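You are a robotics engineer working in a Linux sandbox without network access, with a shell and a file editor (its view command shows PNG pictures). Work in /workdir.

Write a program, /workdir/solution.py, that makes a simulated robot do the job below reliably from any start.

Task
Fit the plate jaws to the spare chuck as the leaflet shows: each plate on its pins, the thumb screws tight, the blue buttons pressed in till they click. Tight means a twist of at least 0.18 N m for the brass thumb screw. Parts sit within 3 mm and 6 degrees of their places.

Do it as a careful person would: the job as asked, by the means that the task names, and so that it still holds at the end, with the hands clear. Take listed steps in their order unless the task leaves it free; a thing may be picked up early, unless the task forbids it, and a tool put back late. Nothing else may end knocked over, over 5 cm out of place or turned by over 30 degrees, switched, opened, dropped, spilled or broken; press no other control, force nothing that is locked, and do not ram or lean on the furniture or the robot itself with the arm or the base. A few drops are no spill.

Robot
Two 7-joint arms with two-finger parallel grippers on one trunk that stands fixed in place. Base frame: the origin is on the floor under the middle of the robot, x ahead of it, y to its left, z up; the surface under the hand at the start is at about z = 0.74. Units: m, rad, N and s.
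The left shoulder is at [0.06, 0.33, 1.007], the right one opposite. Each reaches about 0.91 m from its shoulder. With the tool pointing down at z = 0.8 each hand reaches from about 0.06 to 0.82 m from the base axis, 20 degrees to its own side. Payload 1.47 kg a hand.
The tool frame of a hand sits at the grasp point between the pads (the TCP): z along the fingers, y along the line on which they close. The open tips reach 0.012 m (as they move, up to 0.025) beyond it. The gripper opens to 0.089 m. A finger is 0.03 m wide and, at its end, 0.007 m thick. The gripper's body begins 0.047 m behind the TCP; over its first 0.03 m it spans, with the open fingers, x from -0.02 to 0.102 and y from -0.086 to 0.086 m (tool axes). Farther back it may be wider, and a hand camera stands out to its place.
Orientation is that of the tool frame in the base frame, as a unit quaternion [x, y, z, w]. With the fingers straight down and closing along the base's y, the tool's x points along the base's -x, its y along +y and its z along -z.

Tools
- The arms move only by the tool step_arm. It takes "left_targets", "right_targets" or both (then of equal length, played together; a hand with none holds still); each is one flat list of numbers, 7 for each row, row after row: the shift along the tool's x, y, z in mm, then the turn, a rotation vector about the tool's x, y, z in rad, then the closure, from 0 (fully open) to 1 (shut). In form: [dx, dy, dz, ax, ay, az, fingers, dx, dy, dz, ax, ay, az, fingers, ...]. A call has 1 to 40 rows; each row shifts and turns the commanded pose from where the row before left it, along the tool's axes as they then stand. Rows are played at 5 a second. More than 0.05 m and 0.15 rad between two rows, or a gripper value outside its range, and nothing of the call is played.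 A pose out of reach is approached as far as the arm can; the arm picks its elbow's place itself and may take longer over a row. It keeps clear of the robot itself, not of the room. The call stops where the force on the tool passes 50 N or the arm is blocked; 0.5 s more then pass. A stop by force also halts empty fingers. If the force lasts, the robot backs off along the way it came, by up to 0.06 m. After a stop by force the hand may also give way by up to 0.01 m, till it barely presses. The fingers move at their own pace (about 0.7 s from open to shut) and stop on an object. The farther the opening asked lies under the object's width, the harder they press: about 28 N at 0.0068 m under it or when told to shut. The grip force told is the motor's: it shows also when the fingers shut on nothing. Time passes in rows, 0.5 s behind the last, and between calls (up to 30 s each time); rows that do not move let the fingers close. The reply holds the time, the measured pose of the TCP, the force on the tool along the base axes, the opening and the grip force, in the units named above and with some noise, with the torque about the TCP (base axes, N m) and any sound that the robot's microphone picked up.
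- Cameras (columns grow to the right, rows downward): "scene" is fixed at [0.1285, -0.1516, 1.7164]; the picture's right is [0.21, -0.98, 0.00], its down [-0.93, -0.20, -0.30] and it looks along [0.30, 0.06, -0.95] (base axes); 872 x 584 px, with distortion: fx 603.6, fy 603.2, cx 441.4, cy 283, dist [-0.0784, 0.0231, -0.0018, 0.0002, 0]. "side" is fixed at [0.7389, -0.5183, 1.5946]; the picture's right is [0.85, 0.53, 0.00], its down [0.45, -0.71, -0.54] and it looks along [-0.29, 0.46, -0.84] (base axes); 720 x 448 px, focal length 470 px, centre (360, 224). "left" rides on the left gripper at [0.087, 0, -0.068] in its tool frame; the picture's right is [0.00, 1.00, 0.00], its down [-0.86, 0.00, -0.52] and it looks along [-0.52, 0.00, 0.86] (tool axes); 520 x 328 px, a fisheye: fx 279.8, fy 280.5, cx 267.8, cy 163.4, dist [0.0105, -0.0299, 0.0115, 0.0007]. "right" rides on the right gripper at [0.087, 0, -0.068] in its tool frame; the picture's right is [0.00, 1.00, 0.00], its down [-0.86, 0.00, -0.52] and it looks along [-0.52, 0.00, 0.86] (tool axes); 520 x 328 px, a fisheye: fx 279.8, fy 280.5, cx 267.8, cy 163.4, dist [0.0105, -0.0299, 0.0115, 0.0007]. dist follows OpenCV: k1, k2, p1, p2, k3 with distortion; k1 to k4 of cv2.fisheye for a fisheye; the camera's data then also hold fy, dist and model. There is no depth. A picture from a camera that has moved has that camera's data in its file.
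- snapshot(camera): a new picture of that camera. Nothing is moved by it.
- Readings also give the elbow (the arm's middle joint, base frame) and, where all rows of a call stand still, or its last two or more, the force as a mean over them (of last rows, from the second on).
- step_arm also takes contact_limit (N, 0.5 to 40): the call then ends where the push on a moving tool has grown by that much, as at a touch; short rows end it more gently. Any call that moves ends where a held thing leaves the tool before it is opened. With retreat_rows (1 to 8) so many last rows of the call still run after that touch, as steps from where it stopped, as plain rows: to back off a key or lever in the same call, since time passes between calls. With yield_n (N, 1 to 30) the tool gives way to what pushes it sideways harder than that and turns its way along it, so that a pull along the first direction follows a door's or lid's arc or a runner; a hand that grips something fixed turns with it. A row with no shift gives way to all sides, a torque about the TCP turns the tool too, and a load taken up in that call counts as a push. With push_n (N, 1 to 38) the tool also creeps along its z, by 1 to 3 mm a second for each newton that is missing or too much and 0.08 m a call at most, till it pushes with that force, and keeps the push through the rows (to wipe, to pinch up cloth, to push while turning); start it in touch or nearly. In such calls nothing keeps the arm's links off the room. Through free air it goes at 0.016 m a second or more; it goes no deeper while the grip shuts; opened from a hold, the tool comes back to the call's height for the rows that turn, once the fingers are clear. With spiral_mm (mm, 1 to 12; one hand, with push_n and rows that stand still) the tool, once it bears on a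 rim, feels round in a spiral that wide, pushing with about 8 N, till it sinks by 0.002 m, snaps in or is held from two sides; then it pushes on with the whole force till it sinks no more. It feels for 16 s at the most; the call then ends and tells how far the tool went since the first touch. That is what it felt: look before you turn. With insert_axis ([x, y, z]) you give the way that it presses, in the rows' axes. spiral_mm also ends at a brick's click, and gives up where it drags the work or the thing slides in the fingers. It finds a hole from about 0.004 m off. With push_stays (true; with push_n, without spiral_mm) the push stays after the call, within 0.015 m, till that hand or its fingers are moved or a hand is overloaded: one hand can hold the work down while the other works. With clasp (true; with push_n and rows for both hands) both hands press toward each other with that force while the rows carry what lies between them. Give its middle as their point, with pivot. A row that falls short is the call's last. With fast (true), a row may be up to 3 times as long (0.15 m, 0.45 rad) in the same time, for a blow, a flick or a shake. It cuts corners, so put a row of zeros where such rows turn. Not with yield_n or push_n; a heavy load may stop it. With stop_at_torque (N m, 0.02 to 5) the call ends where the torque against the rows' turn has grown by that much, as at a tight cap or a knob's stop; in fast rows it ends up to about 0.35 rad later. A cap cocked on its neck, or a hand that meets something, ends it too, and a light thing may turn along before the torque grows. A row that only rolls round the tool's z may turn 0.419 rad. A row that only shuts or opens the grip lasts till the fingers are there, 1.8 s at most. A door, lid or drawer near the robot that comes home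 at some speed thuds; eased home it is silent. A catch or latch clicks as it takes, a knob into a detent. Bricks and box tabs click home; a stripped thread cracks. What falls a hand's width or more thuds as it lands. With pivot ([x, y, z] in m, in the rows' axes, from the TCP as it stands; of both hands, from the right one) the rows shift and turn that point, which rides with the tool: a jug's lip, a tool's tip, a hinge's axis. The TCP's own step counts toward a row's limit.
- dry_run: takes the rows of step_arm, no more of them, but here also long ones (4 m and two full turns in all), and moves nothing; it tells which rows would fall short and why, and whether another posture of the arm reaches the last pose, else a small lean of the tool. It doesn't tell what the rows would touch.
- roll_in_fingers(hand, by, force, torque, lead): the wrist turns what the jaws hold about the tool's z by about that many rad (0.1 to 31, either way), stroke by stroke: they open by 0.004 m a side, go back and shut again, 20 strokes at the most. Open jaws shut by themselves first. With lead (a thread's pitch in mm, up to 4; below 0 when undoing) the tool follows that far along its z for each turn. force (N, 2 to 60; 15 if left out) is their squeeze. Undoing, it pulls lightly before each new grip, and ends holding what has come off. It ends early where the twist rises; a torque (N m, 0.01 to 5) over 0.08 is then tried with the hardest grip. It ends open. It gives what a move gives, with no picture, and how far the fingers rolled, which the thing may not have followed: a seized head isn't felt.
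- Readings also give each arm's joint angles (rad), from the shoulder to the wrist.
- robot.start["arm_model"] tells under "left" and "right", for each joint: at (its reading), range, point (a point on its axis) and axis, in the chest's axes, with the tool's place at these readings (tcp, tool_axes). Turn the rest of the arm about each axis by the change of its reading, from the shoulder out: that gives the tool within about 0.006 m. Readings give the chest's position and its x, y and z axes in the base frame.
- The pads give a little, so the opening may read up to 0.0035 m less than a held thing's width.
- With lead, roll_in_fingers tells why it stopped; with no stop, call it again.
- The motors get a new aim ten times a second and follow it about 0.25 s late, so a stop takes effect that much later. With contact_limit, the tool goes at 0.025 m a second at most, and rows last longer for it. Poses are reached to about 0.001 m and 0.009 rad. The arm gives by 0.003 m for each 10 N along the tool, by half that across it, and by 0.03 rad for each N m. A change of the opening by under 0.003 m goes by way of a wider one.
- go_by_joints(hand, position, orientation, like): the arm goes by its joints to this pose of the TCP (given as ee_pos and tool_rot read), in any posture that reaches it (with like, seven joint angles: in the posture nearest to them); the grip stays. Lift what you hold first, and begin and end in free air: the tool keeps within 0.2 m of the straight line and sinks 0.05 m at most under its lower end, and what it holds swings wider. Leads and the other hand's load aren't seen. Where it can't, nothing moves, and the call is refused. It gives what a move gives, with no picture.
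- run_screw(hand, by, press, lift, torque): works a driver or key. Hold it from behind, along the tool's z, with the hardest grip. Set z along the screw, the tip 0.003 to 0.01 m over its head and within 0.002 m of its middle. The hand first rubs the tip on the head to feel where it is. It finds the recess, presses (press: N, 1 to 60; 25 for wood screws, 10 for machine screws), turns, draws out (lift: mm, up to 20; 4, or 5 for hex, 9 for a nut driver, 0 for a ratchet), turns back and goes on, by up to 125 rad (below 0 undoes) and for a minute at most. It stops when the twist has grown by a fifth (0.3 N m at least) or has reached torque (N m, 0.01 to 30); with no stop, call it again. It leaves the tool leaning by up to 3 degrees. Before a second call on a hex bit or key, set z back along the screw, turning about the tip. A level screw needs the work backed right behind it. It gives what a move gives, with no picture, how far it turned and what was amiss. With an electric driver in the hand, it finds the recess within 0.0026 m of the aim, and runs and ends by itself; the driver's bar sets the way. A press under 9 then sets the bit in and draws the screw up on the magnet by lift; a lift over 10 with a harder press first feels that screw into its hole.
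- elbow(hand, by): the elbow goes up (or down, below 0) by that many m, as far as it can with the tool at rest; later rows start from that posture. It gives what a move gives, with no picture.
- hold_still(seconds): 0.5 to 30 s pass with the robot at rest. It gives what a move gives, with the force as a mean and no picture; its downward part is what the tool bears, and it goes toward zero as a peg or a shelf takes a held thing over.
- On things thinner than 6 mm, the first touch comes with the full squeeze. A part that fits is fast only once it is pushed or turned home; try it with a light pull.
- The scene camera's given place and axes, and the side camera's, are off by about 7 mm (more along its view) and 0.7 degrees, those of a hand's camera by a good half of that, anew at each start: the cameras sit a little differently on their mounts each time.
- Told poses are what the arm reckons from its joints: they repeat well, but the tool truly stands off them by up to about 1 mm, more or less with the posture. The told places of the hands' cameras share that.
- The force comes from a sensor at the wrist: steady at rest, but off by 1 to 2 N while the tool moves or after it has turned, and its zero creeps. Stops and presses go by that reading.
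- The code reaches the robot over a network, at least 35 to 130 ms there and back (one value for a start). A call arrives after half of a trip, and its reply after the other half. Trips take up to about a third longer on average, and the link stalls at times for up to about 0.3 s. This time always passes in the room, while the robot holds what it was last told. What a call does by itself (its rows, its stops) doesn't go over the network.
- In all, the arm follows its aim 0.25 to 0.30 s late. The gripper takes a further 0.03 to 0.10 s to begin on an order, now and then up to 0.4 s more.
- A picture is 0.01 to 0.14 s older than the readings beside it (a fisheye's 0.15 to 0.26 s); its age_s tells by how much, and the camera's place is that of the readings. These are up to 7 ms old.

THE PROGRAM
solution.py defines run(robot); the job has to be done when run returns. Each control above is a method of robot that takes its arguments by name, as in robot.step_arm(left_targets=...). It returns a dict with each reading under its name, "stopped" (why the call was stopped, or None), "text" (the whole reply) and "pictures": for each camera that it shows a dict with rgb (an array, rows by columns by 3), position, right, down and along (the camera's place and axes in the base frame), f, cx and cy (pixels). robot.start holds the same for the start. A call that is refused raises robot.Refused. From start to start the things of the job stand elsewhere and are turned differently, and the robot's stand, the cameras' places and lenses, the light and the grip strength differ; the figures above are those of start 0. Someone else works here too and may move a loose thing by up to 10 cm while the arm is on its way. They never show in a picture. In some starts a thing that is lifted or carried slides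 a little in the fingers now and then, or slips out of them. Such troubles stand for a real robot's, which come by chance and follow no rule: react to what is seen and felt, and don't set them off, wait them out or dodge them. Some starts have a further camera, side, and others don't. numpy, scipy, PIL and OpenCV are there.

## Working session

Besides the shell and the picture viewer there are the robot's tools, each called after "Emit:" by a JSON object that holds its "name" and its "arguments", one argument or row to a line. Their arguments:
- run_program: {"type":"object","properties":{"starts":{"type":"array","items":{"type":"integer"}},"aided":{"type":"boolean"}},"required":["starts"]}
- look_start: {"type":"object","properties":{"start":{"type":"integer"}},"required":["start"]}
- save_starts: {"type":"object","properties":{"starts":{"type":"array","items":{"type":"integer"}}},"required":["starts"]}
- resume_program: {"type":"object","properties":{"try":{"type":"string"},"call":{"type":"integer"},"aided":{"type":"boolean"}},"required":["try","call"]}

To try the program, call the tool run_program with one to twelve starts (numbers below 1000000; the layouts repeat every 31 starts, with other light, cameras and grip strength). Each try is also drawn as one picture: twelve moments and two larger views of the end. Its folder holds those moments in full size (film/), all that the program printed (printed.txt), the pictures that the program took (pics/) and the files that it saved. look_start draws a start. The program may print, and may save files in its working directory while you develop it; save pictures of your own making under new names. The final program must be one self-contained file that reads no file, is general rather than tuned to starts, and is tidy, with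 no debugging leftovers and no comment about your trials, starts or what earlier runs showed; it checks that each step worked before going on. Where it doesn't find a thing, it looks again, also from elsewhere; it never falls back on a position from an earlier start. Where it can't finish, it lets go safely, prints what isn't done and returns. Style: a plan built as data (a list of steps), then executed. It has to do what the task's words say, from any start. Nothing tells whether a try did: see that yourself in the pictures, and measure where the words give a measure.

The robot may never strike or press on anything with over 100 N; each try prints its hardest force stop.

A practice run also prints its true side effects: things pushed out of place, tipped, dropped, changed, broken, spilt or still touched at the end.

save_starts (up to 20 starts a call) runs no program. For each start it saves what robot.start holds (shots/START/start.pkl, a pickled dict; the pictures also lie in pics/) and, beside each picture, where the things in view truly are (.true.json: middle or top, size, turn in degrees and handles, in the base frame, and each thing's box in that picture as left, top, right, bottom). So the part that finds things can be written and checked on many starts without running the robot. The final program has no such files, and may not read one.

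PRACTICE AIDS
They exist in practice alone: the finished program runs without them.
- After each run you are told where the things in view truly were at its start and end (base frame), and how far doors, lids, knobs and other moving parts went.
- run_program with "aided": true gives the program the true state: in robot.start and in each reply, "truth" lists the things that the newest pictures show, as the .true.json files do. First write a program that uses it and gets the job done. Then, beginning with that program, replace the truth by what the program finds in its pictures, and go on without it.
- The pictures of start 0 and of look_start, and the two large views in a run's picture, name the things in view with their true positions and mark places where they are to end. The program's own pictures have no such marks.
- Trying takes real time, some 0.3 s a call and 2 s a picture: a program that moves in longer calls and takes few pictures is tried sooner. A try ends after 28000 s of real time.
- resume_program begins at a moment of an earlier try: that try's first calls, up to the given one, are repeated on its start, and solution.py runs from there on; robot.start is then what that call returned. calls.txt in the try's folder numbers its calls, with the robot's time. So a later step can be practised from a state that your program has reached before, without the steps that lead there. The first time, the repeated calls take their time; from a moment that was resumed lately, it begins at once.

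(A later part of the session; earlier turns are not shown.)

```bash
cd /workdir; cat src/i_skills.py | sed -n 1,330p
```

```text
# ---------------------------------------------------------------- the work

HOVER = 50 * MM
# Where to try for a hole or for the pins, in a plate's frame; a miss towards the chuck's middle is the more harmless one.
PECKS = np.c_[np.vstack([np.zeros((2, 2)), circle(6) * -1.2, circle(12) * -2.3]) - [0.4, 0], np.zeros(20)] * MM
# How deep the tip of a screw or a button is in its socket.
SET_IN, RUN_DOWN, SCREWED_HOME, BUTTON_IN = in_mm(10.5, 15.3, 16.5, 8)
STROKE, SCREW_PITCH, TIGHT = 5.0, 1 * MM, 0.2


class Fitter(Bench):
    """The steps of the job. Each checks its own result and raises Trouble if that is not right."""

    def __init__(self, robot):
        super().__init__(robot)
        self.taken = None
        self.judged = []

    # ---- taking and letting go

    def grasp(self, arm, grip, width):
        """Close in on a thing from over it and grip it."""
        if arm.feel(grip, 5) > 3.5 * MM:
            arm.failed.append(grip)
            raise Trouble("the hand met something on its way down")
        arm.set_gap(0)
        if not width - 4.5 * MM < arm.gap < width + 3 * MM:
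            arm.failed.append(grip)
            raise Trouble(f"the fingers closed to {arm.gap / MM:.0f} mm, not {width / MM:.0f} mm")

    def lift(self, arm, load):
        """Lift what the fingers hold; from under a plate's edge it is first drawn out."""
        grip, terrain = arm.pose, self.terrain()
        outwards = unit((grip - self.chuck)[:3, 3] * [1, 1, 0])
        ways = [shifted(grip, 9 * MM * UP + out * outwards) for out in np.arange(0, 60, 4) * MM]
        free = next((T for T in ways if not terrain.overhangs(apply(T, load))), ways[0])
        for goal in ([] if free is ways[0] else [ways[0], free]) + [shifted(free, 11 * MM * UP)]:
            if arm.feel(goal, 10) > 5 * MM:
                arm.failed.append(grip)
                raise Trouble("the thing did not come up")
        self.taken = shifted(free, -9 * MM * UP), load

    def check_hold(self, arm, width):
        if arm.gap < width - 5 * MM:
            raise Trouble("the thing has slipped out of the fingers")

    def release(self, arm, gap):
        self.taken = None
        arm.set_gap(gap)
        self.rise(arm)

    def rise(self, arm):
        arm.glide([shifted(arm.pose, HOVER * way_out(arm.pose))], 15 * MM)

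    def let_go(self):
        """Set down what the hand still holds where it was taken, open the fingers and rise."""
        arm = self.working
        arm.play()
        if self.taken and arm.gap > 2 * MM:
            (grip, load), self.taken = self.taken, None
            if arm.feel(shifted(arm.pose, 20 * MM * UP), 10) < 5 * MM:
                self.travel(arm, shifted(grip, 20 * MM * UP), load)
                arm.feel(grip, 4)
        self.taken = None
        if arm.closure == 1:
            arm.set_gap(arm.gap + FINGER_PLAY)
        if arm.pose[2, 3] < PLATE_TOP + HOVER:
            self.rise(arm)

    def recover(self):
        """After a trouble: let go, and see how things now stand."""
        near_chuck = np.linalg.norm((self.working.pose - self.chuck)[:2, 3]) < 0.16
        try:
            self.let_go()
        except Trouble:
            self.let_go()
        place = self.working.pose[:3, 3]
        if self.calibrated:
            if near_chuck:
                self.inspect()
            self.search(place)

    # ---- moving screws and buttons

    def seize(self, move):
        """Grip a move's part where it now shows; gives the part in the tool's frame."""
        arm, part = move.arm, move.part
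        arm.set_gap(move.width + FINGER_PLAY, now=False)
        self.travel(arm, shifted(move.grip, HOVER * way_out(move.grip)))
        grip = shifted(move.grip, self.confirm(arm, arm.look(), part).centre - part.centre)
        self.grasp(arm, grip, move.width)
        held = part.moved(inverse(move.grip))
        held.centre += (inverse(arm.pose) @ grip)[:3, 3] * [1, 0, 1]
        return held

    def carry(self, move):
        """Take a part and bring it to the move's target, where it is still held."""
        arm, held = move.arm, self.seize(move)
        if in_same_hole(move.part, move.target):
            return
        load = held.slices().reshape(-1, 3)
        self.lift(arm, load)
        put = shifted(move.put, move.target.centre - apply(move.put, held.centre))
        self.travel(arm, shifted(put, 28 * MM * UP), load)
        self.check_hold(arm, move.width)
        if move.target.lean > 45 * DEG:
            arm.feel(shifted(put, -MM * UP), 3)
        elif move.target.kind is SCREW and move.target.centre[2] > PLATE_TOP:
            self.ease_in(arm, held, move.target)
        else:
            self.insert(arm, held, move.target)
        self.check_hold(arm, move.width)

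    def in_hand(self, view, held):
        """How the part lies in the fingers. One picture tells little of its distance, or of the lean of a round button."""
        expected = held.moved(view.tool)
        seen, share = refine([view], expected, held=True, firm=(0.5, 0.5, 15 if held.kind is SCREW else 150))
        sight = unit(seen.centre - view.eye)
        seen = seen.moved(inverse(view.tool) @ pose(0.75 * sight * (sight @ (expected.centre - seen.centre))))
        return Part(held.kind, seen.centre, unit(seen.axis * [1, 0, 1])) if share > 0.25 else held

    def line_up(self, arm, held, target):
        """By sight: the part in the tool's frame, and the tool's pose that stands its tip on the mouth of the target's hole."""
        holes, view = self.terrain().holes, arm.look()
        hole = holes[np.linalg.norm(holes[:, :2] - target.centre[:2], axis=1).argmin()]
        held = self.in_hand(view, held)
        kept, pixels = view.match(hole[None], 4 * MM)
        mouth = view.hit(pixels[0], hole[2]) if len(kept) else hole[:3]
        axis = arm.pose[:3, :3] @ held.axis
        R = turn(unit(np.cross(axis, -UP)) * angle_between(axis, -UP)) @ arm.pose[:3, :3]
        return held, pose(mouth - R @ held.at(held.kind.tip), R)

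    def insert(self, arm, held, target):
        """Set the held part's tip into the hole under it; if it lands on the rim, feel round for the hole."""
        for aside in in_mm(0, 0, 2.5, -2.5):
            held, touching = self.line_up(arm, held, target)
            depth = (apply(touching, held.centre) - target.centre)[2]
            touching = shifted(touching, aside * upright(touching)[:3, 0])
            arm.fly(shifted(touching, 6 * MM * UP), stride=12 * MM)
            if arm.feel(shifted(touching, -depth * UP), 3, 2.5 * MM) < 0.5 * depth or arm.heard("snap"):
                return
            felt = arm.play(rest=2, push_n=8, spiral_mm=3.5, insert_axis=held.axis.tolist())["stopped"] or ""
            sunk = (touching - arm.pose)[2, 3]
            if sunk > depth + 10 * MM:
                break
            if ("sank" in felt and sunk > 0.5 * depth) or arm.heard("snap") or arm.gap < 2 * MM:
                return
            if arm.feel(shifted(touching, 20 * MM * UP), 6) > 5 * MM and arm.reply["stopped"]:
                return
        raise Trouble(f"the {held.kind.name} does not find its hole")

    def ease_in(self, arm, held, target):
        """Find a loose plate's hole with light pecks, and lower the screw only so far that it can drop onto its thread.

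        Feeling round, or meeting the thread with the screw still held, would shake the other plates off their jaws.
        """
        outwards = turn(np.arctan2(*(target.centre - self.chuck[:3, 3])[1::-1]) * UP)
        for attempt, peck in enumerate(PECKS @ outwards.T):
            if attempt % 8 == 0:
                self.check_hold(arm, 2 * SCREW.radius)
                held, touching = self.line_up(arm, held, target)
            arm.fly(shifted(touching, peck + 2.5 * MM * UP), stride=10 * MM)
            if arm.feel(shifted(touching, peck - 5 * MM * UP), 3, MM) < 2.2 * MM:
                arm.feel(shifted(arm.pose, -2 * MM * outwards[:, 0]), 1.5, 0.4 * MM)
                arm.feel(shifted(arm.pose, (touching[2, 3] - 7 * MM - arm.pose[2, 3]) * UP), 3, MM)
                return
            if attempt % 8 == 7:
                arm.fly(shifted(touching, 20 * MM * UP), stride=10 * MM)
        raise Trouble("the thumb screw does not find its hole")

    def set_aside(self, move):
        """Make a move that ends at a stop on the part's way."""
        self.carry(move)
        self.release(move.arm, move.width + FINGER_PLAY)
        rest = move.rest
        if rest.lean < 45 * DEG:
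            rest = Part(rest.kind, rest.at(0.4 * (rest.kind.tip - rest.kind.shoulder)), rest.axis)
            self.parts[:0] = [rest] if borne_out(move.arm.look(), rest) else []
        self.search(rest.centre)

    def move_aside(self, parts):
        """The first move that takes one of these parts to a free place in the racks, or None."""
        for part in parts:
            in_the_air = standing(part.kind, self.chuck[:3, 3] + 140 * MM * UP, 0)
            move = Router(self.arms, self.terrain([part]), in_the_air).route(part, direct=False)
            if move and np.linalg.norm(move.rest.centre - part.centre) > 10 * MM:
                return move
        return None

    def make_ready(self):
        """Stand in the racks all parts that are perched, or could not be taken straight to a socket once the plates are on."""
        goals = {SCREW: self.fitted(Socket("right", 0), SET_IN), BUTTON: self.fitted(Socket("right", 3), BUTTON_IN)}
        self.parts.sort(key=lambda part: (not is_perched(part, self.ground), -round(part.lean)))
        for _ in range(40):
            part = next((part for part in self.parts if part not in self.judged), None)
            if part is None:
                return
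            goal, later, move = goals[part.kind], self.terrain(self.parts + self.plates, JAWS), None
            if (is_perched(part, self.ground) or later.overhangs(part.slices().reshape(-1, 3))
                    or not Router(self.arms, later, goal).move(part, goal, Router.EASY)):
                move = self.move_aside([part])
            if move:
                self.set_aside(move)
            else:
                self.judged.append(part)

    def choose(self, goal):
        """The next move that brings a part nearer to this hole, or else frees one."""
        if not self.loose(goal.kind):
            self.search()
        parts = sorted(self.loose(goal.kind), key=lambda part: np.linalg.norm(part.centre - goal.centre))
        if not parts:
            raise Trouble(f"no {goal.kind.name} is to be seen")
        routers = []
        for part in parts:
            routers.append(Router(self.arms, self.terrain([part]), goal))
            move = routers[-1].move(part, goal, Router.MOST if in_same_hole(part, goal) else Router.EASY)
            if move:
                return move
        moves = [move for router, part in zip(routers, parts) if (move := router.route(part))]
        if moves:
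            return min(moves, key=lambda move: move.risk)
        move = self.move_aside(other for other in self.parts
                               if any(0 < np.linalg.norm(other.centre - part.centre) < 70 * MM for part in parts))
        if move is None:
            # The things beside the board are soft, so the next try may go closer to them.
            self.ground = Terrain(cv2.erode(self.ground.heights, np.ones((5, 5), np.uint8)))
            self.ground.lift(bare_board().heights)
            self.forget(parts[0])
            raise Trouble(f"no {goal.kind.name} can be gripped where it lies")
        return move

    def bring(self, goal):
        """Bring a part into its hole; gives the arm, which still holds it."""
        for _ in range(8):
            move = self.choose(goal)
            if move.target is goal:
                self.carry(move)
                return move.arm
            self.set_aside(move)
        raise Trouble(f"the {goal.kind.name} gets no nearer to its hole")

    # ---- fitting screws and buttons

    def see_fitted(self, arm, socket, depth):
        """Note a part as fitted if the hand's camera shows it in its socket."""
        view = arm.look()
        self.locate_chuck(view)
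        self.depths.pop(socket, None)
        self.confirm(arm, view, self.fitted(socket, depth))
        self.depths[socket] = depth

    def set_in(self, socket):
        """Stand a screw or a button in its socket."""
        if socket.kind is SCREW:
            self.check_all()
        depth = SET_IN if socket.kind is SCREW else BUTTON_IN
        arm = self.bring(self.fitted(socket, depth))
        self.release(arm, 2 * socket.kind.radius + FINGER_PLAY)
        self.see_fitted(arm, socket, depth)

    def reaching(self, place, twist=0.0):
        """A hand that can come straight down to this place, and its pose there."""
        for arm in self.hands():
            T = pose(place, hand_turn(arm.bearing(place) + twist))
            if arm.reaches(T) and arm.reaches(shifted(T, HOVER * UP)):
                return arm, T
        raise Trouble("no hand reaches the chuck")

    def clicks(self):
        return self.right.clicks + self.left.clicks

    def press_home(self):
        """Press on the buttons, the newest first, until all have clicked. Held in the fingers, one could be levered out."""
        buttons = [socket for socket in reversed(self.depths) if socket.kind is BUTTON]
        for socket, force in product(buttons, (12, 18)):
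            arm, touching = self.reaching(self.fitted(socket).at(BUTTON.sections[0][0] - tip_reach(0)))
            arm.set_gap(0, now=False)
            self.travel(arm, shifted(touching, 6 * MM * UP))
            arm.feel(shifted(touching, -10 * MM * UP), force, 2 * MM)
            self.rise(arm)
            if self.clicks() >= len(buttons):
                return
        del self.depths[buttons[0]]
        raise Trouble("a button does not click")

    def straddle(self, socket):
        """Put open fingers round the head of a screw in its socket; gives the arm and its poses through one stroke."""
        arm, start = self.reaching(self.fitted(socket, SCREWED_HOME).at(4.5 * MM - tip_reach(2 * SCREW.radius)), STROKE / 2)
        arm.set_gap(2 * SCREW.radius + FINGER_PLAY, now=False)
        self.travel(arm, shifted(start, HOVER * UP))
        self.see_fitted(arm, socket, self.depths[socket])
        if arm.feel(start, 5) > 3 * MM:
            raise Trouble("the hand met something on its way to the screw")
        return arm, [arm.aim @ pose(1.2 * SCREW_PITCH * angle / (2 * np.pi) * UP, turn(angle * UP))
                     for angle in np.linspace(0, STROKE, 13)]

    def twist(self, arm, steps):
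        if arm.play(steps, rest=0)["stopped"]:
            raise Trouble(f"the turning was {arm.reply['stopped']}")
        self.check_hold(arm, 2 * SCREW.radius)

    def run_down(self, socket):
        """Turn a screw most of its way in, so that it keeps its plate on the jaw while the others are tightened."""
        arm, stroke = self.straddle(socket)
        opening, back = 2 * SCREW.radius + FINGER_PLAY, []
        for _ in range(6):
            self.twist(arm, [*back, 1.0, *stroke[1:]])
            back = [closure_for(opening), *stroke[-2::-1], None]
        self.release(arm, opening)
        self.see_fitted(arm, socket, RUN_DOWN)

    def tighten(self, socket):
        """Turn a screw until it resists a slow trial turn with the full twist, then finish with a brisk turn."""
        arm, stroke = self.straddle(socket)
        opening, back = 2 * SCREW.radius + FINGER_PLAY, []
        trial = [stroke[0] @ pose(R=turn(angle * UP)) for angle in (0.1, 0.2, 0.3, 0.4)]
        for _ in range(16):
            self.twist(arm, [*back, 1.0])
            if "torque" in (arm.play(trial, rest=0, stop_at_torque=TIGHT)["stopped"] or ""):
                self.twist(arm, [arm.aim @ pose(R=turn(0.41 * row * UP)) for row in range(1, 6)])
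                self.release(arm, opening)
                return self.see_fitted(arm, socket, SCREWED_HOME)
            # Short strokes, as fingers that slip on a seated screw drag the chuck round.
            self.twist(arm, stroke[1:7])
            back = [closure_for(opening), *stroke[5::-1], None]
        raise Trouble("the screw does not get tight")

    # ---- moving and fitting plates
```

```bash
cd /workdir; cat src/i_skills.py | sed -n 330,530p; cat src/j_plan.py
```

```text
    def choose_plate(self, plates, grips, seat=None):
        """The arm, plate and grip with the most room, of those that can go on to the seat, or else to a rest; or None."""
        choices = []
        for plate in plates:
            terrain = self.terrain([plate])
            rooms = room_score(terrain.clearance(shifted(plate @ grips, MM * UP), hand_points(PLATE_WIDTH, PLATE_OPENING)[1]))
            costs = awkwardness(grips) - rooms + np.linalg.norm(middle_of(plate) - self.chuck[:3, 3]) - 30 * plate[2, 3]
            for arm in self.arms:
                own = costs + 2 * (arm is self.right) + 4 * arm.distrust(plate @ grips)
                choices += zip(own, repeat((arm, plate, terrain)), grips)
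        for cost, (arm, plate, terrain), grip in sorted(choices, key=lambda choice: choice[0]):
            if cost < np.inf and arm.can_work_at(plate @ grip, terrain):
                goal = free_rest(arm, plate, grip, terrain) if seat is None else seat
                if goal is not None and arm.can_work_at(goal @ grip, terrain):
                    return arm, plate, grip
        return None

    def take_plate(self, arm, plate, grip):
        """Grip a plate where it now shows and lift it; gives whether it has its top side up."""
        arm.set_gap(PLATE_OPENING, now=False)
        self.travel(arm, shifted(plate @ grip, HOVER * way_out(plate @ grip)))
        view = arm.look()
        seen = fit_plate([view], plate, 5 * MM, firm=1)
        self.forget(plate)
        if seen is None:
            raise Trouble("the plate is no longer where it was")
        self.grasp(arm, seen @ grip, PLATE_WIDTH)
        self.lift(arm, plate_load(grip))
        return shows_top(view, seen)

    def rest_plate(self, arm, plate, grip):
        """Lay the plate that has been taken on a free pair of rests."""
        rest = free_rest(arm, plate, grip, self.terrain())
        if rest is None:
            raise Trouble("no rest is free for the plate")
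        self.travel(arm, shifted(rest @ grip, 20 * MM * UP), plate_load(grip))
        arm.feel(shifted(rest @ grip, -MM * UP), 4)
        self.check_hold(arm, PLATE_WIDTH)
        self.release(arm, PLATE_OPENING)
        self.plates.insert(0, rest)

    def meeting(self, grip):
        """Where the left hand can hold a plate's end up to the right one: its pose, and the other's before and in the roll."""
        terrain, body = self.terrain(), hand_points(PLATE_THICKNESS, PLATE_OPENING)[1]
        end = middle_of(inverse(grip)) + [-40 * MM - tip_reach(PLATE_THICKNESS), 0, PLATE_THICKNESS / 2]
        pinch = pose(end, np.roll(np.eye(3), 1, axis=0))
        steps = np.array([pinch @ pose(-HOVER * UP), *(pinch @ pose(R=turn(angle * UP)) for angle in np.linspace(0, -np.pi, 13))])
        for z, y, x, yaw in product((0.125, 0.155), (0.2, 0.15), (0.0, -0.07, 0.07), (70, 60, 80)):
            T = pose([x, y, z], hand_turn(yaw * DEG, -70 * DEG))
            if (terrain.clearance(shifted(T, -10 * MM * UP)[None], np.vstack([body, plate_load(grip)])).all()
                    and self.left.can_work_at(T, terrain) and all(self.right.can_work_at(step, terrain) for step in T @ steps)):
                return T, T @ steps
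        raise Trouble("the hands have no place to turn the plate over")

    def turn_over(self, grip):
        """The right hand takes the left one's plate by its end, rolls it over and gives it back; gives the new grip."""
        left, right = self.left, self.right
        holding, (waiting, pinch, *roll) = self.meeting(grip)
        self.travel(left, holding, plate_load(grip))
        right.set_gap(40 * MM, now=False)
        self.go_over(right, waiting)
        try:
            self.grasp(right, pinch, PLATE_THICKNESS)
            left.set_gap(FULL_GAP)
            left.fly(holding @ pose(-HOVER * UP), stride=15 * MM)
            right.play(right.board @ roll)
            self.check_hold(right, PLATE_THICKNESS)
            self.grasp(left, holding @ pose(-MM * UP), PLATE_WIDTH)
        finally:
            right.set_gap(40 * MM)
            right.move(right.pose @ pose(-HOVER * UP), stride=15 * MM)
            self.go_over(right, PARKING["right"])
        return pose([2 * PLATE_MIDDLE, 0, MM], turn(np.pi * UP)) @ grip

    def drag(self, plate, shifts):
        """Press the shut fingers on a plate and slide it, by the first of these shifts for which the hand has room."""
        terrain, body = self.terrain([plate]), hand_points(0, 0)[1]
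        presses = np.array([pose(apply(plate, [PLATE_MIDDLE, y, 0]), hand_turn(yaw * DEG, tilt * DEG))
                            @ pose([PAD_HALF_WIDTH * (tilt > 0), 0, -tip_reach(0)])
                            for y, tilt, yaw in product(in_mm(0, 20, -20, 40, -40), (0, 25), range(0, 360, 45))])
        for shift in shifts:
            rooms = np.min([terrain.clearance(shifted(presses, share * shift + 5 * MM * UP), body) for share in (0, 0.5, 1)], axis=0)
            for press, arm in product(presses[rooms > 2 * MM], self.hands()):
                if not arm.distrust(press) and all(arm.can_work_at(T, terrain) for T in (press, shifted(press, shift))):
                    arm.set_gap(0, now=False)
                    self.travel(arm, shifted(press, 25 * MM * UP))
                    self.forget(plate)
                    arm.feel(shifted(press, -10 * MM * UP), 4)
                    arm.move(shifted(arm.pose, shift), stride=4 * MM, push_n=9, insert_axis=(-arm.pose[2, :3]).tolist())
                    arm.move(shifted(arm.pose, HOVER * UP), stride=15 * MM)
                    self.search(middle_of(plate) + shift)
                    return True
        return False

    def make_room(self, plate):
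        """For a plate that cannot be gripped: slide it, or take another off its jaw again."""
        floor = Terrain(self.ground.heights)
        floor.add_chuck(self.chuck, jaws=())
        for other in self.plates:
            if other is not plate:
                floor.add_plate(other)
        ways = slides(plate, self.arms, self.terrain([plate]), floor)[:16]
        if self.drag(plate, [shift for shift, good in ways if good]):
            return
        for jaw in sorted(self.seated, key=lambda jaw: np.linalg.norm(self.seat(jaw)[:3, 3] - middle_of(plate) - [0, 0.03, 0])):
            if Socket(jaw, 0) not in self.depths:
                self.seated.remove(jaw)
                self.plates.insert(0, self.seat(jaw))
                if choice := self.choose_plate(self.plates[:1], PLAIN_GRIPS):
                    self.take_plate(*choice)
                    self.rest_plate(*choice)
                raise Trouble(f"the {jaw} plate had to come off again to make room")
        if not self.drag(plate, [shift for shift, _ in ways]):
            raise Trouble("a plate can neither be gripped nor slid")

    def next_plates(self):
        """The plates nearest to the chuck, as there is ever less room beside it: any that fell, else those of the first row."""
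        if not self.plates:
            self.search()
        for reach in (0.145, 0.2, np.inf):
            if plates := [plate for plate in self.plates if np.linalg.norm((middle_of(plate) - self.chuck[:3, 3])[:2]) < reach]:
                return plates
        raise Trouble("no plate is to be seen")

    def fit_jaw_plate(self, jaw):
        """Bring a plate onto a jaw; it is first freed and turned over if need be."""
        for _ in range(14):
            plates = self.next_plates()
            plain = self.choose_plate(plates, PLAIN_GRIPS, self.seat(jaw)) or self.choose_plate(plates, PLAIN_GRIPS)
            rims = np.vstack([apply(plate, PLATE_OUTLINE) for plate in plates])
            neighbours = [part for part in self.parts if np.linalg.norm(rims - part.centre, axis=1).min() < 35 * MM]
            if not plain and (move := self.move_aside(neighbours)):
                self.set_aside(move)
            elif choice := plain or self.choose_plate(plates, PLATE_GRIPS):
                arm, plate, grip = choice
                ready = self.take_plate(arm, plate, grip)
                if plain and not ready and arm is self.left:
                    grip, ready = self.turn_over(grip), True
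                if plain and ready and arm.can_work_at(self.seat(jaw) @ grip, self.terrain()):
                    return self.seat_plate(arm, grip, jaw)
                self.rest_plate(arm, plate, grip)
            else:
                self.make_room(plates[0])
        raise Trouble("the plate gets no nearer to its jaw")

    def seat_plate(self, arm, grip, jaw):
        """Carry the held plate low to the chuck's side, so that it passes over no other plate, and set it on its pins."""
        seat, load = self.seat(jaw), plate_load(grip)
        beside = self.chuck[:3, 3] + 0.15 * unit(np.round(seat[:3, 0]) + [0, 1.01, 0])
        if arm.pose[1, 3] > 0.12:
            self.go_over(arm, pose(beside + 70 * MM * UP, (seat @ grip)[:3, :3]), load, down=False)
        self.travel(arm, shifted(seat @ grip, 28 * MM * UP), load)
        seated = self.set_on_pins(arm, inverse(grip), seat)
        # The plate's weight lies over the jaw's end. Pushed outwards, it wedges on its pins and stays.
        arm.move(shifted(seated, 2.5 * MM * seat[:3, 0] + 1.5 * MM * UP))
        arm.move(shifted(seated, 2.5 * MM * seat[:3, 0] - 1.5 * MM * UP))
        arm.set_gap(PLATE_WIDTH + 4 * MM)
        self.release(arm, PLATE_WIDTH + 13 * MM)
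        self.seated.add(jaw)
        if not self.sits_well(arm.look(), jaw) and not self.inspect():
            raise Trouble("a plate does not sit on its pins")

    def set_on_pins(self, arm, held, seat):
        """Line the held plate up by sight and lower it, until it goes down over its pins; gives the tool's pose there."""
        for attempt, peck in enumerate(np.vstack([PECKS[:1], PECKS[:14]]) @ seat[:3, :3].T):
            self.check_hold(arm, PLATE_WIDTH)
            view = arm.look()
            register(view, self.chuck_holes())
            seen = next((seen for within in (4 * MM, 9 * MM)
                         if (seen := fit_plate([view], view.tool @ held, within)) is not None), None)
            if seen is None:
                raise Trouble("the plate has shifted too far in the fingers")
            held = inverse(view.tool) @ seen
            seated = shifted(seat, peck) @ inverse(seen) @ arm.pose
            arm.fly(shifted(seated, 10 * MM * UP), stride=10 * MM)
            if attempt:
                arm.feel(shifted(seated, -5 * MM * UP), 12, 2 * MM)
                if arm.pose[2, 3] - seated[2, 3] < 0.5 * PIN_HEIGHT:
                    return pose([*arm.pose[:2, 3], seated[2, 3]], arm.pose[:3, :3])
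                arm.fly(shifted(seated, 10 * MM * UP), stride=10 * MM)
        raise Trouble("the plate does not go onto its pins")

    # ---- the end

    def check_all(self):
        if not self.inspect():
            raise Trouble("something on the chuck is out of place")

    def withdraw(self):
        self.working.set_gap(FULL_GAP, now=False)
        self.travel(self.working, PARKING[self.working.side])


def in_same_hole(part, other):
    return max(part.lean, other.lean) < 20 * DEG and np.linalg.norm((part.centre - other.centre) * [1, 1, 0.4]) < 5 * MM


# ---------------------------------------------------------------- the plan

@dataclass
class Step:
    """A step is done once its action has run through; if it has a test, for as long as that holds."""
    name: str
    action: Callable
    test: Callable = None
    tries: int = 8
    ran: bool = False

    def is_done(self):
        return self.test() if self.test else self.ran


def make_plan(fitter):
    """The leaflet's steps in its order, after the looking and the laying ready."""
    def plate_step(jaw):
        return Step(f"set a plate on the pins of the {jaw} jaw", partial(fitter.fit_jaw_plate, jaw), lambda: jaw in fitter.seated)

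    def part_step(name, action, socket, depth, tries=8):
        return Step(f"{name} the {socket.jaw} plate", partial(action, socket), lambda: fitter.depths.get(socket, 0) >= depth, tries)

    def button_steps(count, socket):
        name = f"button {socket.index - 2}"
        return (part_step(f"set {name} into", fitter.set_in, socket, BUTTON_IN),
                Step(f"press {name} of the {socket.jaw} plate till it clicks", fitter.press_home, lambda: fitter.clicks() >= count, 4))

    screws = [Socket(jaw, 0) for jaw in JAWS]
    buttons = [Socket(jaw, index) for jaw in ("far", "right", "left", "near") for index in (3, 4)]
    return [
        Step("find the board", fitter.find_the_board, tries=1),
        Step("find the plates, screws and buttons", fitter.survey, tries=3),
        Step("stand awkward screws and buttons in the racks", fitter.make_ready, tries=12),
        *(plate_step(jaw) for jaw in JAWS),
        *(part_step("set a thumb screw into", fitter.set_in, socket, SET_IN) for socket in screws),
        *(part_step("run down the thumb screw of", fitter.run_down, socket, RUN_DOWN, tries=4) for socket in screws),
        *(part_step("tighten the thumb screw of", fitter.tighten, socket, SCREWED_HOME, tries=3) for socket in screws),
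        *(step for count, socket in enumerate(buttons, 1) for step in button_steps(count, socket)),
        Step("look the work over", fitter.check_all, tries=4),
        Step("take the hands clear", fitter.withdraw, tries=2),
    ]


def attempt(name, action, robot):
    try:
        action()
        return True
    except (Trouble, robot.Refused) as trouble:
        print(f"{name}: {trouble}")
        return False


def run(robot):
    fitter = Fitter(robot)
    plan = make_plan(fitter)
    while (open_steps := [step for step in plan if not step.is_done()]) and open_steps[0].tries:
        step = open_steps[0]
        step.tries -= 1
        step.ran = attempt(step.name, step.action, robot)
        if step.ran:
            print("Done:", step.name)
        else:
            attempt("look again", fitter.recover, robot)
    if open_steps:
        attempt("let go", fitter.let_go, robot)
        attempt("take the hands clear", fitter.withdraw, robot)
        print("Not done:", *(step.name for step in open_steps), sep="\n  ")
```

```bash
cd /workdir; cat src/h_bench.py
```

```text
# ---------------------------------------------------------------- the bench

PARKING = {"right": pose([-0.03, -0.39, 0.27], hand_turn(0)), "left": pose([-0.1, 0.45, 0.29], hand_turn(0))}
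NO_LOAD = np.zeros((0, 3))

# Sights as x and y of what is looked at, the hand's yaw and tilt, and the camera's distance; in mm and degrees.
SURVEYS = {"right": ((20, -230, 90, 25, 270), (-70, -200, 90, 10, 230), (110, -200, 90, 10, 230), (20, -20, 90, 25, 280),
                     (90, -110, 0, 20, 270), (-60, -110, 0, 20, 270), (100, -10, -90, 10, 260), (-70, -10, -90, 10, 260),
                     (20, -220, -90, 25, 270)),
           "left": ((10, 200, -90, 25, 280), (0, -40, -90, 20, 250), (0, 0, 0, 15, 280), (0, -70, 90, 0, 260),
                    (0, -30, 90, 10, 210), (10, 160, 90, 20, 280))}
OUTSKIRTS = {"right": ((-70, -360, 90, 20, 280), (150, -340, 90, 20, 280), (170, -180, 0, 35, 290), (-150, -150, 0, 15, 260),
                       (150, -340, -90, 20, 280), (-70, -360, -90, 20, 280)),
             "left": ((-80, 130, 90, 10, 260), (130, 130, 90, 10, 260), (170, 30, 0, 35, 290), (-150, 60, 0, 15, 260),
                      (130, 290, -90, 15, 280), (-80, 290, -90, 15, 280))}


class Bench:
    """What is known of the things on the table, and the looking and travelling over it."""

    def __init__(self, robot):
        self.robot = robot
        self.arms = self.right, self.left = Arm(robot, "right"), Arm(robot, "left")
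        self.working = self.right
        self.ground, self.chuck, self.calibrated = bare_board(), np.eye(4), False
        # The loose things, and how many plates, screws and buttons the last search did not find.
        self.parts, self.plates, self.unfound = [], [], np.zeros(3)
        # The jaws that bear a plate, and how deep a part is in each socket that has one.
        self.seated, self.depths = set(), {}

    # ---- what is known

    def seat(self, jaw):
        return seat_of(self.chuck, jaw)

    def fitted(self, socket, depth=None):
        return standing(socket.kind, holes_of(self.seat(socket.jaw))[socket.index], depth or self.depths[socket])

    def chuck_holes(self):
        """The open holes on top of the chuck, be they in a bare jaw or in its plate."""
        holes = [holes_of(self.seat(jaw))[index] for jaw in JAWS if jaw in self.seated
                 for index in range(len(PLATE_HOLES)) if Socket(jaw, index) not in self.depths]
        holes += [[*self.seat(jaw)[:2, 3], *JAW_HOLES[0, 2:]] for jaw in JAWS if jaw not in self.seated]
        return np.array(holes)

    def terrain(self, without=(), seated=()):
        """The terrain, as if these things were gone and these jaws had plates; unscrewed plates get a wide berth."""
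        terrain = Terrain(self.ground.heights)
        terrain.holes = np.vstack([RACK_HOLES, self.chuck_holes()])
        terrain.add_chuck(self.chuck)
        for jaw in self.seated.union(seated):
            terrain.add_plate(self.seat(jaw), 0 if Socket(jaw, 0) in self.depths else 4 * MM)
        for thing in self.plates + self.parts + [self.fitted(socket) for socket in self.depths]:
            if not any(thing is other for other in without):
                (terrain.add_part if isinstance(thing, Part) else terrain.add_plate)(thing)
        return terrain

    def forget(self, thing):
        self.parts, self.plates = ([other for other in things if other is not thing] for things in (self.parts, self.plates))

    def loose(self, kind):
        return [part for part in self.parts if part.kind is kind]

    def missing(self):
        """How many plates, screws and buttons are not accounted for."""
        return np.maximum([len(JAWS) - len(self.plates) - len(self.seated),
                           *(kind.count - sum(thing.kind is kind for thing in (*self.parts, *self.depths))
                             for kind in (SCREW, BUTTON))], 0)

    # ---- travelling

    def hands(self):
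        return self.arms if self.working is self.right else self.arms[::-1]

    def travel(self, arm, goal, load=NO_LOAD):
        """Bring a hand to a pose, with the other one out of its way."""
        if arm is not self.working:
            self.travel(self.working, PARKING[self.working.side])
            self.working = arm
        if arm.stray > 0.6 and not len(load):
            self.straighten(arm)
        self.go_over(arm, goal, load)
        if arm.stray > 1.0 and not len(load):
            self.straighten(arm)
            self.go_over(arm, goal)

    def go_over(self, arm, goal, load=NO_LOAD, down=True):
        """Go up, over and down, at the lowest level where the hand and its load clear everything; a load stays over the table."""
        terrain, start, nearest = self.terrain(), arm.pose, TABLE_EDGE + 80 * MM if len(load) else -1.0
        terrain.lift(50 * MM)
        gaps = sorted(round(gap, 3) for gap in (arm.gap, arm.gap if len(load) else (1 - arm.closure) * FULL_GAP))
        body = np.vstack([hand_points(*gaps)[1], load])
        for level in np.arange(min(start[2, 3], goal[2, 3]), 0.42, 12 * MM):
            first, last = (shifted(T, max(level - T[2, 3], 0) * UP) for T in (start, goal))
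            corners = [first, arm.eased(first, nearest), arm.eased(last, nearest), last]
            poses = [T for a, b in zip(corners, corners[1:]) for T in arm.way(arm.board @ a, arm.board @ b, 9 * MM)]
            if terrain.clearance(shifted(inverse(arm.board) @ poses, -10 * MM * UP), body).min() > 5 * MM:
                break
        else:
            raise Trouble(f"the {arm.side} hand has no free way")
        stride = (30 if len(load) else 42) * MM
        if is_steep(last):
            # Leaning the hand over lets the elbow sink, so it is done in two halves with the elbow raised after each.
            leaning = inverse(arm.board) @ arm.way(arm.board @ corners[2], arm.board @ last, 9 * MM)
            for goals in ([*corners[:3], leaning[len(leaning) // 2]], [last]):
                arm.glide(goals, stride)
                arm.raise_elbow()
            corners = []
        arm.fly(*corners, goal if down else last, stride=stride)

    def straighten(self, arm):
        """Turning the hand makes the elbow stray; swing it back up, high enough for the hand's swerve."""
        high = shifted(arm.pose, max(0.15 + 0.06 * arm.stray - arm.pose[2, 3], 0) * UP)
        if arm.reaches(arm.eased(high)):
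            arm.move(high, arm.eased(high))
            with suppress(self.robot.Refused):
                arm.swing(arm.eased(high))

    # ---- looking

    def look_over(self, arm, sights):
        """Yield a view for each of these sights that the hand has room for."""
        terrain = self.terrain()
        arm.set_gap(FULL_GAP, now=False)
        for x, y, yaw, tilt, distance in sights:
            T = arm.looking_at(np.array([x, y, 25]) * MM, yaw * DEG, tilt * DEG, distance * MM)
            lowered = shifted(T, -15 * MM * UP)[None]
            if arm.reaches(T) and terrain.clearance(lowered, hand_points(FULL_GAP, FULL_GAP)[1])[0] > 5 * MM:
                self.travel(arm, T)
                yield arm.look()

    def find_the_board(self):
        """Find the board roughly, in the first picture or else from places over the table."""
        arm = self.right
        view = arm.view_of(self.robot.start["pictures"]["right"])
        for each in self.arms:
            each.swing(PARKING[each.side])
        for x, y in ((-0.05, -0.3), (-0.05, -0.15), (-0.17, -0.3), (0.05, -0.3), (-0.05, -0.4), (-0.05, 0.0), (None, None)):
            score, found = find_pattern(view, KIT_HOLES, turned=40, moved=0.5)
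            if score >= 7:
                self.left.board = self.right.board = arm.board @ found
                return
            if x is not None:
                arm.fly(pose([x, y, 0.29], hand_turn(0, 25 * DEG)))
                view = arm.look()
        raise Trouble("the board is not to be seen")

    def survey(self):
        """Calibrate both hands' cameras on the kit's holes, and find all things."""
        views = []
        for arm in self.arms:
            arm.board = self.right.board
            own = list(self.look_over(arm, SURVEYS[arm.side]))
            arm.calibrate(own)
            views += own
        self.calibrated = True
        add_cloths(self.ground, views)
        add_leaflet(self.ground, views)
        self.take_stock(views)
        self.search(views=views)

    def take_stock(self, views):
        """Forget the loose things that these views show to be gone, and note those that they show anew."""
        taken = np.vstack([apply(self.chuck, JAW_HOLES[:, :3]) - 3 * MM * UP, *(self.seat(jaw)[:3, 3] for jaw in self.seated)])
        for plate in find_plates(views, self.ground):
            if np.linalg.norm(taken - plate[:3, 3], axis=1).min() > 10 * MM:
                if plate[2, 2] > np.cos(3 * DEG):
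                    plate = pose(plate[:3, 3], turn(np.arctan2(plate[1, 0], plate[0, 0]) * UP))
                self.plates = [plate] + [old for old in self.plates if np.linalg.norm(old[:3, 3] - plate[:3, 3]) > 30 * MM]
        del self.plates[len(JAWS) - len(self.seated):]
        for part in self.parts:
            near = [view for view in views if np.linalg.norm(view.eye - part.centre) < 0.3]
            near = showing(near, part, self.terrain([part]))
            if len(near) > 1 and not any(borne_out(view, part, 4 * MM) for view in near):
                self.forget(part)
        ground = self.terrain(without=self.parts)
        places = places_over(ground, (TABLE_EDGE - 15 * MM, -0.48), (0.32, 0.42))
        places = places[self.ground.height(places) < 45 * MM]
        for kind in (SCREW, BUTTON):
            known = self.loose(kind) + [self.fitted(socket) for socket in self.depths if socket.kind is kind]
            self.parts[:0] = find_parts(views, kind, ground, places, known)

    def search(self, near=None, views=()):
        """Look for missing things: first round a place, then all over the board, then farther out.

        A search round a place is for what has just gone missing, not for what the last search could not find either.
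        """
        rounds = [(arm, sights[arm.side]) for sights in (SURVEYS, OUTSKIRTS)[bool(views):] for arm in self.arms]
        if near is not None:
            x, y = np.clip(near[:2] / MM, (-150, -340), (170, 280))
            rounds[:0] = [(self.working, [(x, y, yaw, 12, 240) for yaw in (90, 0, -90)]),
                          (self.working, [(x, y, yaw, 30, 290) for yaw in (-120, -45, 45, 120)])]
        views = list(views)
        for arm, sights in rounds:
            if np.all(self.missing() <= (0 if near is None else self.unfound)):
                break
            for view in self.look_over(arm, sights):
                register(view, np.vstack([RACK_HOLES, self.chuck_holes()]))
                views.append(view)
            if len(views) > 1:
                self.take_stock(views[-15:])
        self.unfound = self.missing()

    def confirm(self, arm, view, part):
        """A part as a hovering hand's view shows it. If that view does not, the hand looks from other sides and comes back."""
        hover, closure, seen = arm.pose, arm.closure, borne_out(view, part)
        self.forget(part)
        if seen is None:
            self.search(part.centre)
            seen = next((other for other in self.loose(part.kind) if part.is_like(other, 4 * MM)), None)
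            if seen is None:
                raise Trouble(f"the {part.kind.name} does not show where it should be")
            arm.closure = closure
            self.travel(arm, hover)
            self.forget(seen)
        return seen

    def locate_chuck(self, view, afresh=False):
        """The chuck stands loose: bring its pose up to date by its open holes; to find it afresh, also by the fitted parts."""
        holes, parts = self.chuck_holes(), [self.fitted(socket) for socket in self.depths if afresh]
        _, change = find_pattern(view, holes, *((180, 0.14) if afresh else (4, 8 * MM)), parts)
        if change is None:
            return
        kept, pixels = view.match(holes_of(change, holes), 3 * MM)
        marks = [(hole[:3], pixel, 1) for hole, pixel in zip(holes[kept], pixels)]
        marks += [(part.centre, view.project(seen.centre), 0.3) for part in parts if (seen := borne_out(view, part.moved(change)))]
        if len(marks) >= 3 + afresh:
            places, pixels, weights = map(np.array, zip(*marks))

            def misses(x):
                return ((view.project(apply(level_nudge(x) @ change, places)) - pixels) * weights[:, None]).ravel()

            fit = least_squares(misses, np.zeros(3), loss="soft_l1")
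            if np.quantile(np.abs(fit.fun), 0.7) < 1.5:
                self.chuck = level_nudge(fit.x) @ change @ self.chuck

    def sits_well(self, view, jaw):
        """Whether a plate shows on a jaw's pins; until it is screwed down it may hang a little over the jaw's end."""
        register(view, self.chuck_holes())
        seen = fit_plate([view], self.seat(jaw))
        if seen is None:
            return False
        off = inverse(self.seat(jaw)) @ seen
        return np.linalg.norm(off[:3, 3]) < 3.3 * MM and np.all(np.abs(turn_vector(off[:3, :3]) / DEG - [0, 3.3, 0]) < (3, 6.5, 3))

    def inspect(self):
        """Look down on the chuck; a plate or part that no view shows in its place no longer counts as fitted."""
        jaws, sockets = {jaw for jaw in self.seated if Socket(jaw, 0) not in self.depths}, set(self.depths)
        x, y = self.chuck[:2, 3] / MM
        for arm in self.hands():
            for view in self.look_over(arm, [(x, y, yaw, 20, 250) for yaw in (0, 70, -70)]):
                self.locate_chuck(view, afresh=True)
                jaws = {jaw for jaw in jaws if not self.sits_well(view, jaw)}
                sockets = {socket for socket in sockets if not borne_out(view, self.fitted(socket))}
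                if not jaws and not sockets:
                    return True
        self.seated -= jaws
        self.depths = {socket: depth for socket, depth in self.depths.items() if socket not in sockets}
        return False
```

```bash
cd /workdir; cat src/c_arm.py
```

```text
# ---------------------------------------------------------------- the arms

SHOULDER_BERTH, FOREARM_RADIUS = 0.21, 0.085


class Chain:
    """The kinematics of one arm, in the base frame."""

    def __init__(self, start, side):
        model, chest = start["arm_model"][side], np.array(start["chest position"])
        self.at, self.limits = np.array(model["at"]), np.array(model["range"])
        self.points, self.axes = np.array(model["point"]) + chest, unit(np.array(model["axis"]))
        self.tool = pose(model["tcp"] + chest, Rotation.from_matrix(np.transpose(model["tool_axes"])).as_matrix())
        self.sense = self.axes[0, 2]

    def forward(self, q):
        T, points, axes = np.eye(4), [], []
        for point, axis, angle in zip(self.points, self.axes, q - self.at):
            points.append(apply(T, point))
            axes.append(T[:3, :3] @ axis)
            R = turn(axis * angle)
            T = T @ pose(point - R @ point, R)
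        return T @ self.tool, np.array(points), np.array(axes)

    def bearing(self, p):
        return np.arctan2(p[1] - self.points[0, 1], p[0] - self.points[0, 0])

    def posture(self, T):
        """Joint angles for this pose with the elbow up, or None if they come near a limit."""
        bearing = self.bearing(T[:3, 3])
        q = np.array([self.sense * bearing, 0.2, 0, 1.9, 0, 1.1, self.sense * wrap(bearing - hand_yaw(T[:3, :3]))])
        free = [0, 1, 3, 4, 5, 6]
        for _ in range(18):
            now, points, axes = self.forward(q)
            miss = np.r_[T[:3, 3] - now[:3, 3], 0.3 * cv2.Rodrigues(T[:3, :3] @ now[:3, :3].T)[0][:, 0]]
            if np.linalg.norm(miss) < 0.5 * MM:
                easy = 0.65 < q[3] < 2.95 and abs(q[4]) < 1.7 and 0.25 < q[5] < 2.6 and abs(q[6]) < 2.7
                return q if easy and abs(q[1]) < 1.8 else None
            J = np.vstack([np.cross(axes, now[:3, 3] - points).T, 0.3 * axes.T])[:, free]
            step = np.linalg.solve(J.T @ J + 1e-4 * np.eye(6), J.T @ miss)
            q[free] += step * min(1, 0.4 / np.abs(step).max())
        return None


class Arm:
    """One arm with its hand and camera; takes and gives poses in the board frame."""

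    def __init__(self, robot, side):
        self.robot, self.side = robot, side
        self.chain = Chain(robot.start, side)
        self.board = pose([0.5, 0, TABLE_HEIGHT])
        self.closure = 0.0
        self.reply = robot.start
        self.aim = self.measured()
        picture = robot.start["pictures"][side]
        self.told_mount = inverse(self.chain.tool) @ pose(picture["position"], camera_axes(picture))
        self.mount = self.told_mount
        self.wood = np.zeros(2)
        self.postures, self.failed = {}, []
        # How many buttons this hand has been heard to click in, less those that popped out again.
        self.clicks = 0

    def reading(self, name):
        return np.array(self.reply[f"{self.side}_{name}"])

    def measured(self):
        return pose(self.reading("ee_pos"), Rotation.from_quat(self.reading("tool_rot")).as_matrix())

    @property
    def pose(self):
        return inverse(self.board) @ self.measured()

    @property
    def gap(self):
        return float(self.reading("finger_gap"))

    @property
    def force(self):
        return self.board[:3, :3].T @ self.reading("ft_force")

    def heard(self, sound):
        return str(self.reply.get("heard", "")).count(sound)

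    def bearing(self, p):
        """The direction from the shoulder to a place."""
        return self.chain.bearing(apply(self.board, p)) - np.arctan2(self.board[1, 0], self.board[0, 0])

    def posture(self, T):
        """The joint angles for about this pose, or None."""
        T = self.board @ T
        key = tuple(np.round(T[:3] / [0.04, 0.04, 0.04, 20 * MM]).ravel())
        if key not in self.postures:
            self.postures[key] = self.chain.posture(T)
        return self.postures[key]

    def reaches(self, T):
        return self.posture(T) is not None

    def eased(self, T, nearest=-1.0):
        """The pose through which the hand comes to this one: not steep, not stretched, and with x no less than nearest."""
        out = (T[:3, 3] - apply(inverse(self.board), self.chain.points[0])) * [1, 1, 0]
        eased = shifted(upright(T) if is_steep(T) else T, -unit(out) * max(np.linalg.norm(out) - 0.62, 0))
        eased[0, 3] = max(eased[0, 3], nearest)
        return eased if self.reaches(eased) else T

    def can_work_at(self, T, terrain):
        """Whether the hand can come down to this pose, with the wrist and the forearm clear of the terrain."""
        twist = wrap(hand_yaw(T) - self.bearing(T[:3, 3]))
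        if abs(twist) > 2.7 or not (self.reaches(T) and self.reaches(shifted(T, 70 * MM * UP))):
            return False
        q = self.posture(T)
        forearm = np.linspace(*self.chain.forward(q)[1][3:5], 6)
        # With its roll near a quarter turn the forearm sags, as the arm chooses its elbow's place.
        sagged = apply(inverse(self.board), forearm) - np.interp(abs(q[4]), (0.5, 1.5), in_mm(10, 50)) * UP
        ball = unit(np.array([[0, 0, -1], *np.c_[circle(8), -np.ones(8)], *np.c_[circle(8), np.zeros(8)]])) * FOREARM_RADIUS
        return (np.linalg.norm(forearm - self.chain.points[0] * [1, -1, 1], axis=1).min() > SHOULDER_BERTH
                and terrain.room(sagged[:, None] + ball).min() > 5 * MM)

    def distrust(self, poses):
        """For each pose, how many poses like it have failed."""
        return sum((np.linalg.norm(poses[..., :3, 3] - T[:3, 3], axis=-1) < 25 * MM)
                   & (np.sum(poses[..., :3, :3] * T[:3, :3], axis=(-1, -2)) > 1 + 2 * np.cos(18 * DEG)) for T in self.failed)

    def take(self, reply, kept=False):
        """Note a reply. Unless the aim is known to be kept, the tool's pose is the new aim."""
        self.reply = reply
        self.clicks += self.heard("snap") - self.heard("pop")
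        if reply["stopped"] or not kept:
            self.aim = self.measured()
        return reply

    def play(self, steps=(), rest=1, **options):
        """Send one row for each step: a base frame pose for the tool, or a closure for the fingers."""
        steps = list(steps) + [None] * rest
        for first in range(0, len(steps), 40):
            aim, closure, rows = self.aim, self.closure, []
            for step in steps[first:first + 40]:
                last, aim = aim, step if np.ndim(step) else aim
                closure = step if np.isscalar(step) else closure
                change = inverse(last) @ aim
                rows += [*change[:3, 3] / MM, *turn_vector(change[:3, :3]), closure]
            reply = self.robot.step_arm(**{f"{self.side}_targets": [float(x) for x in rows]}, **options)
            self.aim, self.closure = aim, closure
            if self.take(reply, kept="push_n" not in options)["stopped"]:
                break
        return self.reply

    def way(self, start, goal, stride):
        """Poses along a straight line; the hand turns the way round that its last joint allows."""
        ends = []
        for T in (start, goal):
            bearing, yaw = self.chain.bearing(T[:3, 3]), hand_yaw(T[:3, :3])
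            ends.append((bearing - wrap(bearing - yaw), turn(-yaw * UP) @ T[:3, :3]))
        (yaw0, lean0), (yaw1, lean1) = ends
        lean, shift = turn_vector(lean0.T @ lean1), goal[:3, 3] - start[:3, 3]
        count = max(np.linalg.norm(shift) / stride, np.hypot(yaw1 - yaw0, np.linalg.norm(lean)) / 0.13, 1)
        return [pose(start[:3, 3] + s * shift, turn((yaw0 + s * (yaw1 - yaw0)) * UP) @ lean0 @ turn(s * lean))
                for s in np.linspace(0, 1, int(np.ceil(count - 0.02)) + 1)[1:]]

    def aims(self, goals, stride):
        aims = [self.aim]
        for goal in goals:
            if not np.allclose(aims[-1], self.board @ goal):
                aims += self.way(aims[-1], self.board @ goal, stride)
        return aims[1:]

    def move(self, *goals, stride=40 * MM, **options):
        return self.play(self.aims(goals, stride), **options)

    def glide(self, goals, stride):
        """Move through free air; gives whether the tool arrived. What it misses its aim by corrects the later moves."""
        if self.move(*goals, stride=stride)["stopped"]:
            raise Trouble(f"the {self.side} arm was {self.reply['stopped']}")
        off = inverse(self.aim) @ self.measured()
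        miss = max(np.linalg.norm(off[:3, 3]) / MM, np.linalg.norm(turn_vector(off[:3, :3])) / (0.6 * DEG))
        share = 1.0 if miss > 1.4 else 0.5
        self.aim = self.aim @ pose(share * off[:3, 3], turn(share * turn_vector(off[:3, :3])))
        return miss < 5

    def fly(self, *goals, stride=40 * MM):
        if not (self.glide(goals, stride) or self.glide(goals[-1:], stride)):
            self.failed.append(goals[-1])
            raise Trouble(f"the {self.side} arm falls short of a pose")

    def feel(self, goal, force, stride=5 * MM):
        """Move slowly until the tool is there or meets this force; gives how far it still is from there."""
        sinking = goal[2, 3] < self.pose[2, 3]
        if "left the tool" in (self.move(goal, stride=stride, contact_limit=force)["stopped"] or ""):
            raise Trouble("the thing has slipped out of the fingers")
        if sinking and "leant" in self.reply["text"]:
            self.failed.append(goal)
            raise Trouble(f"the {self.side} forearm touches something")
        return np.linalg.norm(self.pose[:3, 3] - goal[:3, 3])

    def swing(self, goal):
        """Go to a pose in free air by the joints, which also puts the elbow back up."""
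        T = self.board @ goal
        q = self.chain.posture(T)
        if q is None:
            raise Trouble(f"the {self.side} arm cannot reach a pose")
        self.take(self.robot.go_by_joints(hand=self.side, position=T[:3, 3].tolist(), like=q.tolist(),
                                          orientation=Rotation.from_matrix(T[:3, :3]).as_quat().tolist()))

    @property
    def stray(self):
        """How far the upper arm has turned away from the posture with the elbow up."""
        return abs(self.reading("joint angles")[2])

    def raise_elbow(self):
        if self.stray > 0.35:
            with suppress(self.robot.Refused):
                self.take(self.robot.elbow(hand=self.side, by=0.15))

    def set_gap(self, gap, now=True):
        self.closure = closure_for(gap)
        if now:
            self.play()

    def view_of(self, picture):
        axes = camera_axes(picture) @ self.told_mount[:3, :3].T
        tool = inverse(self.board) @ pose(self.reading("ee_pos"), axes)
        view = View(picture, tool @ self.mount, tool)
        view.gap, view.wood = self.gap, self.wood
        return view

    def look(self):
        return self.view_of(self.robot.snapshot(camera=self.side)["pictures"][self.side])

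    def looking_at(self, target, yaw, tilt, distance):
        """Tool pose that puts the target in the middle of the picture."""
        R = hand_turn(yaw, tilt)
        return pose(target - R @ apply(self.told_mount, [0, 0, distance]), R)

    def calibrate(self, views):
        """Fit the camera's seat on the hand and the board's pose to the holes in several views."""
        for view in views:
            score, found = find_pattern(view, KIT_HOLES, turned=2, moved=40 * MM)
            if score >= 5:
                view.camera = inverse(found) @ view.camera
        for within, least in ((7 * MM, 2), (4 * MM, 2), (3 * MM, 3), (1.5 * MM, 3)):
            matches = [view.match(KIT_HOLES, within) for view in views]
            if sum(len(kept) >= 4 for kept, _ in matches) < least:
                raise Trouble(f"the {self.side} camera shows too few holes")

            def tools(x):
                return [shifted(inverse(nudge(x[6:12])) @ view.tool, own * MM)
                        for view, own in zip(views, x[12:].reshape(-1, 3))]

            def misses(x):
                mount = self.mount @ nudge(x[:6])
                return np.concatenate([(view.project(KIT_HOLES[kept, :3], tool @ mount) - pixels).ravel()
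                                       for view, tool, (kept, pixels) in zip(views, tools(x), matches)]
                                      + [x[:6] * 0.01, x[9:11] * 0.2, x[12:] * 0.4,
                                         [0.5 * (x[8] + (self.board[2, 3] - TABLE_HEIGHT) / MM)]])

            x = least_squares(misses, np.zeros(12 + 3 * len(views)), loss="soft_l1", f_scale=0.3).x
            self.mount, self.board = self.mount @ nudge(x[:6]), self.board @ nudge(x[6:12])
            for view, tool in zip(views, tools(x)):
                view.tool, view.camera = inverse(nudge(x[6:12])) @ view.tool, tool @ self.mount
        self.wood = np.median(np.hstack([wood_hues(view) for view in views]), axis=1) + self.wood
        for view in views:
            view.tool, view.wood = view.camera @ inverse(self.mount), self.wood


def closure_for(gap):
    return float(np.clip(1 - gap / FULL_GAP, 0, 1))


def camera_axes(picture):
    return Rotation.from_matrix(np.transpose([picture["right"], picture["down"], picture["along"]])).as_matrix()
```

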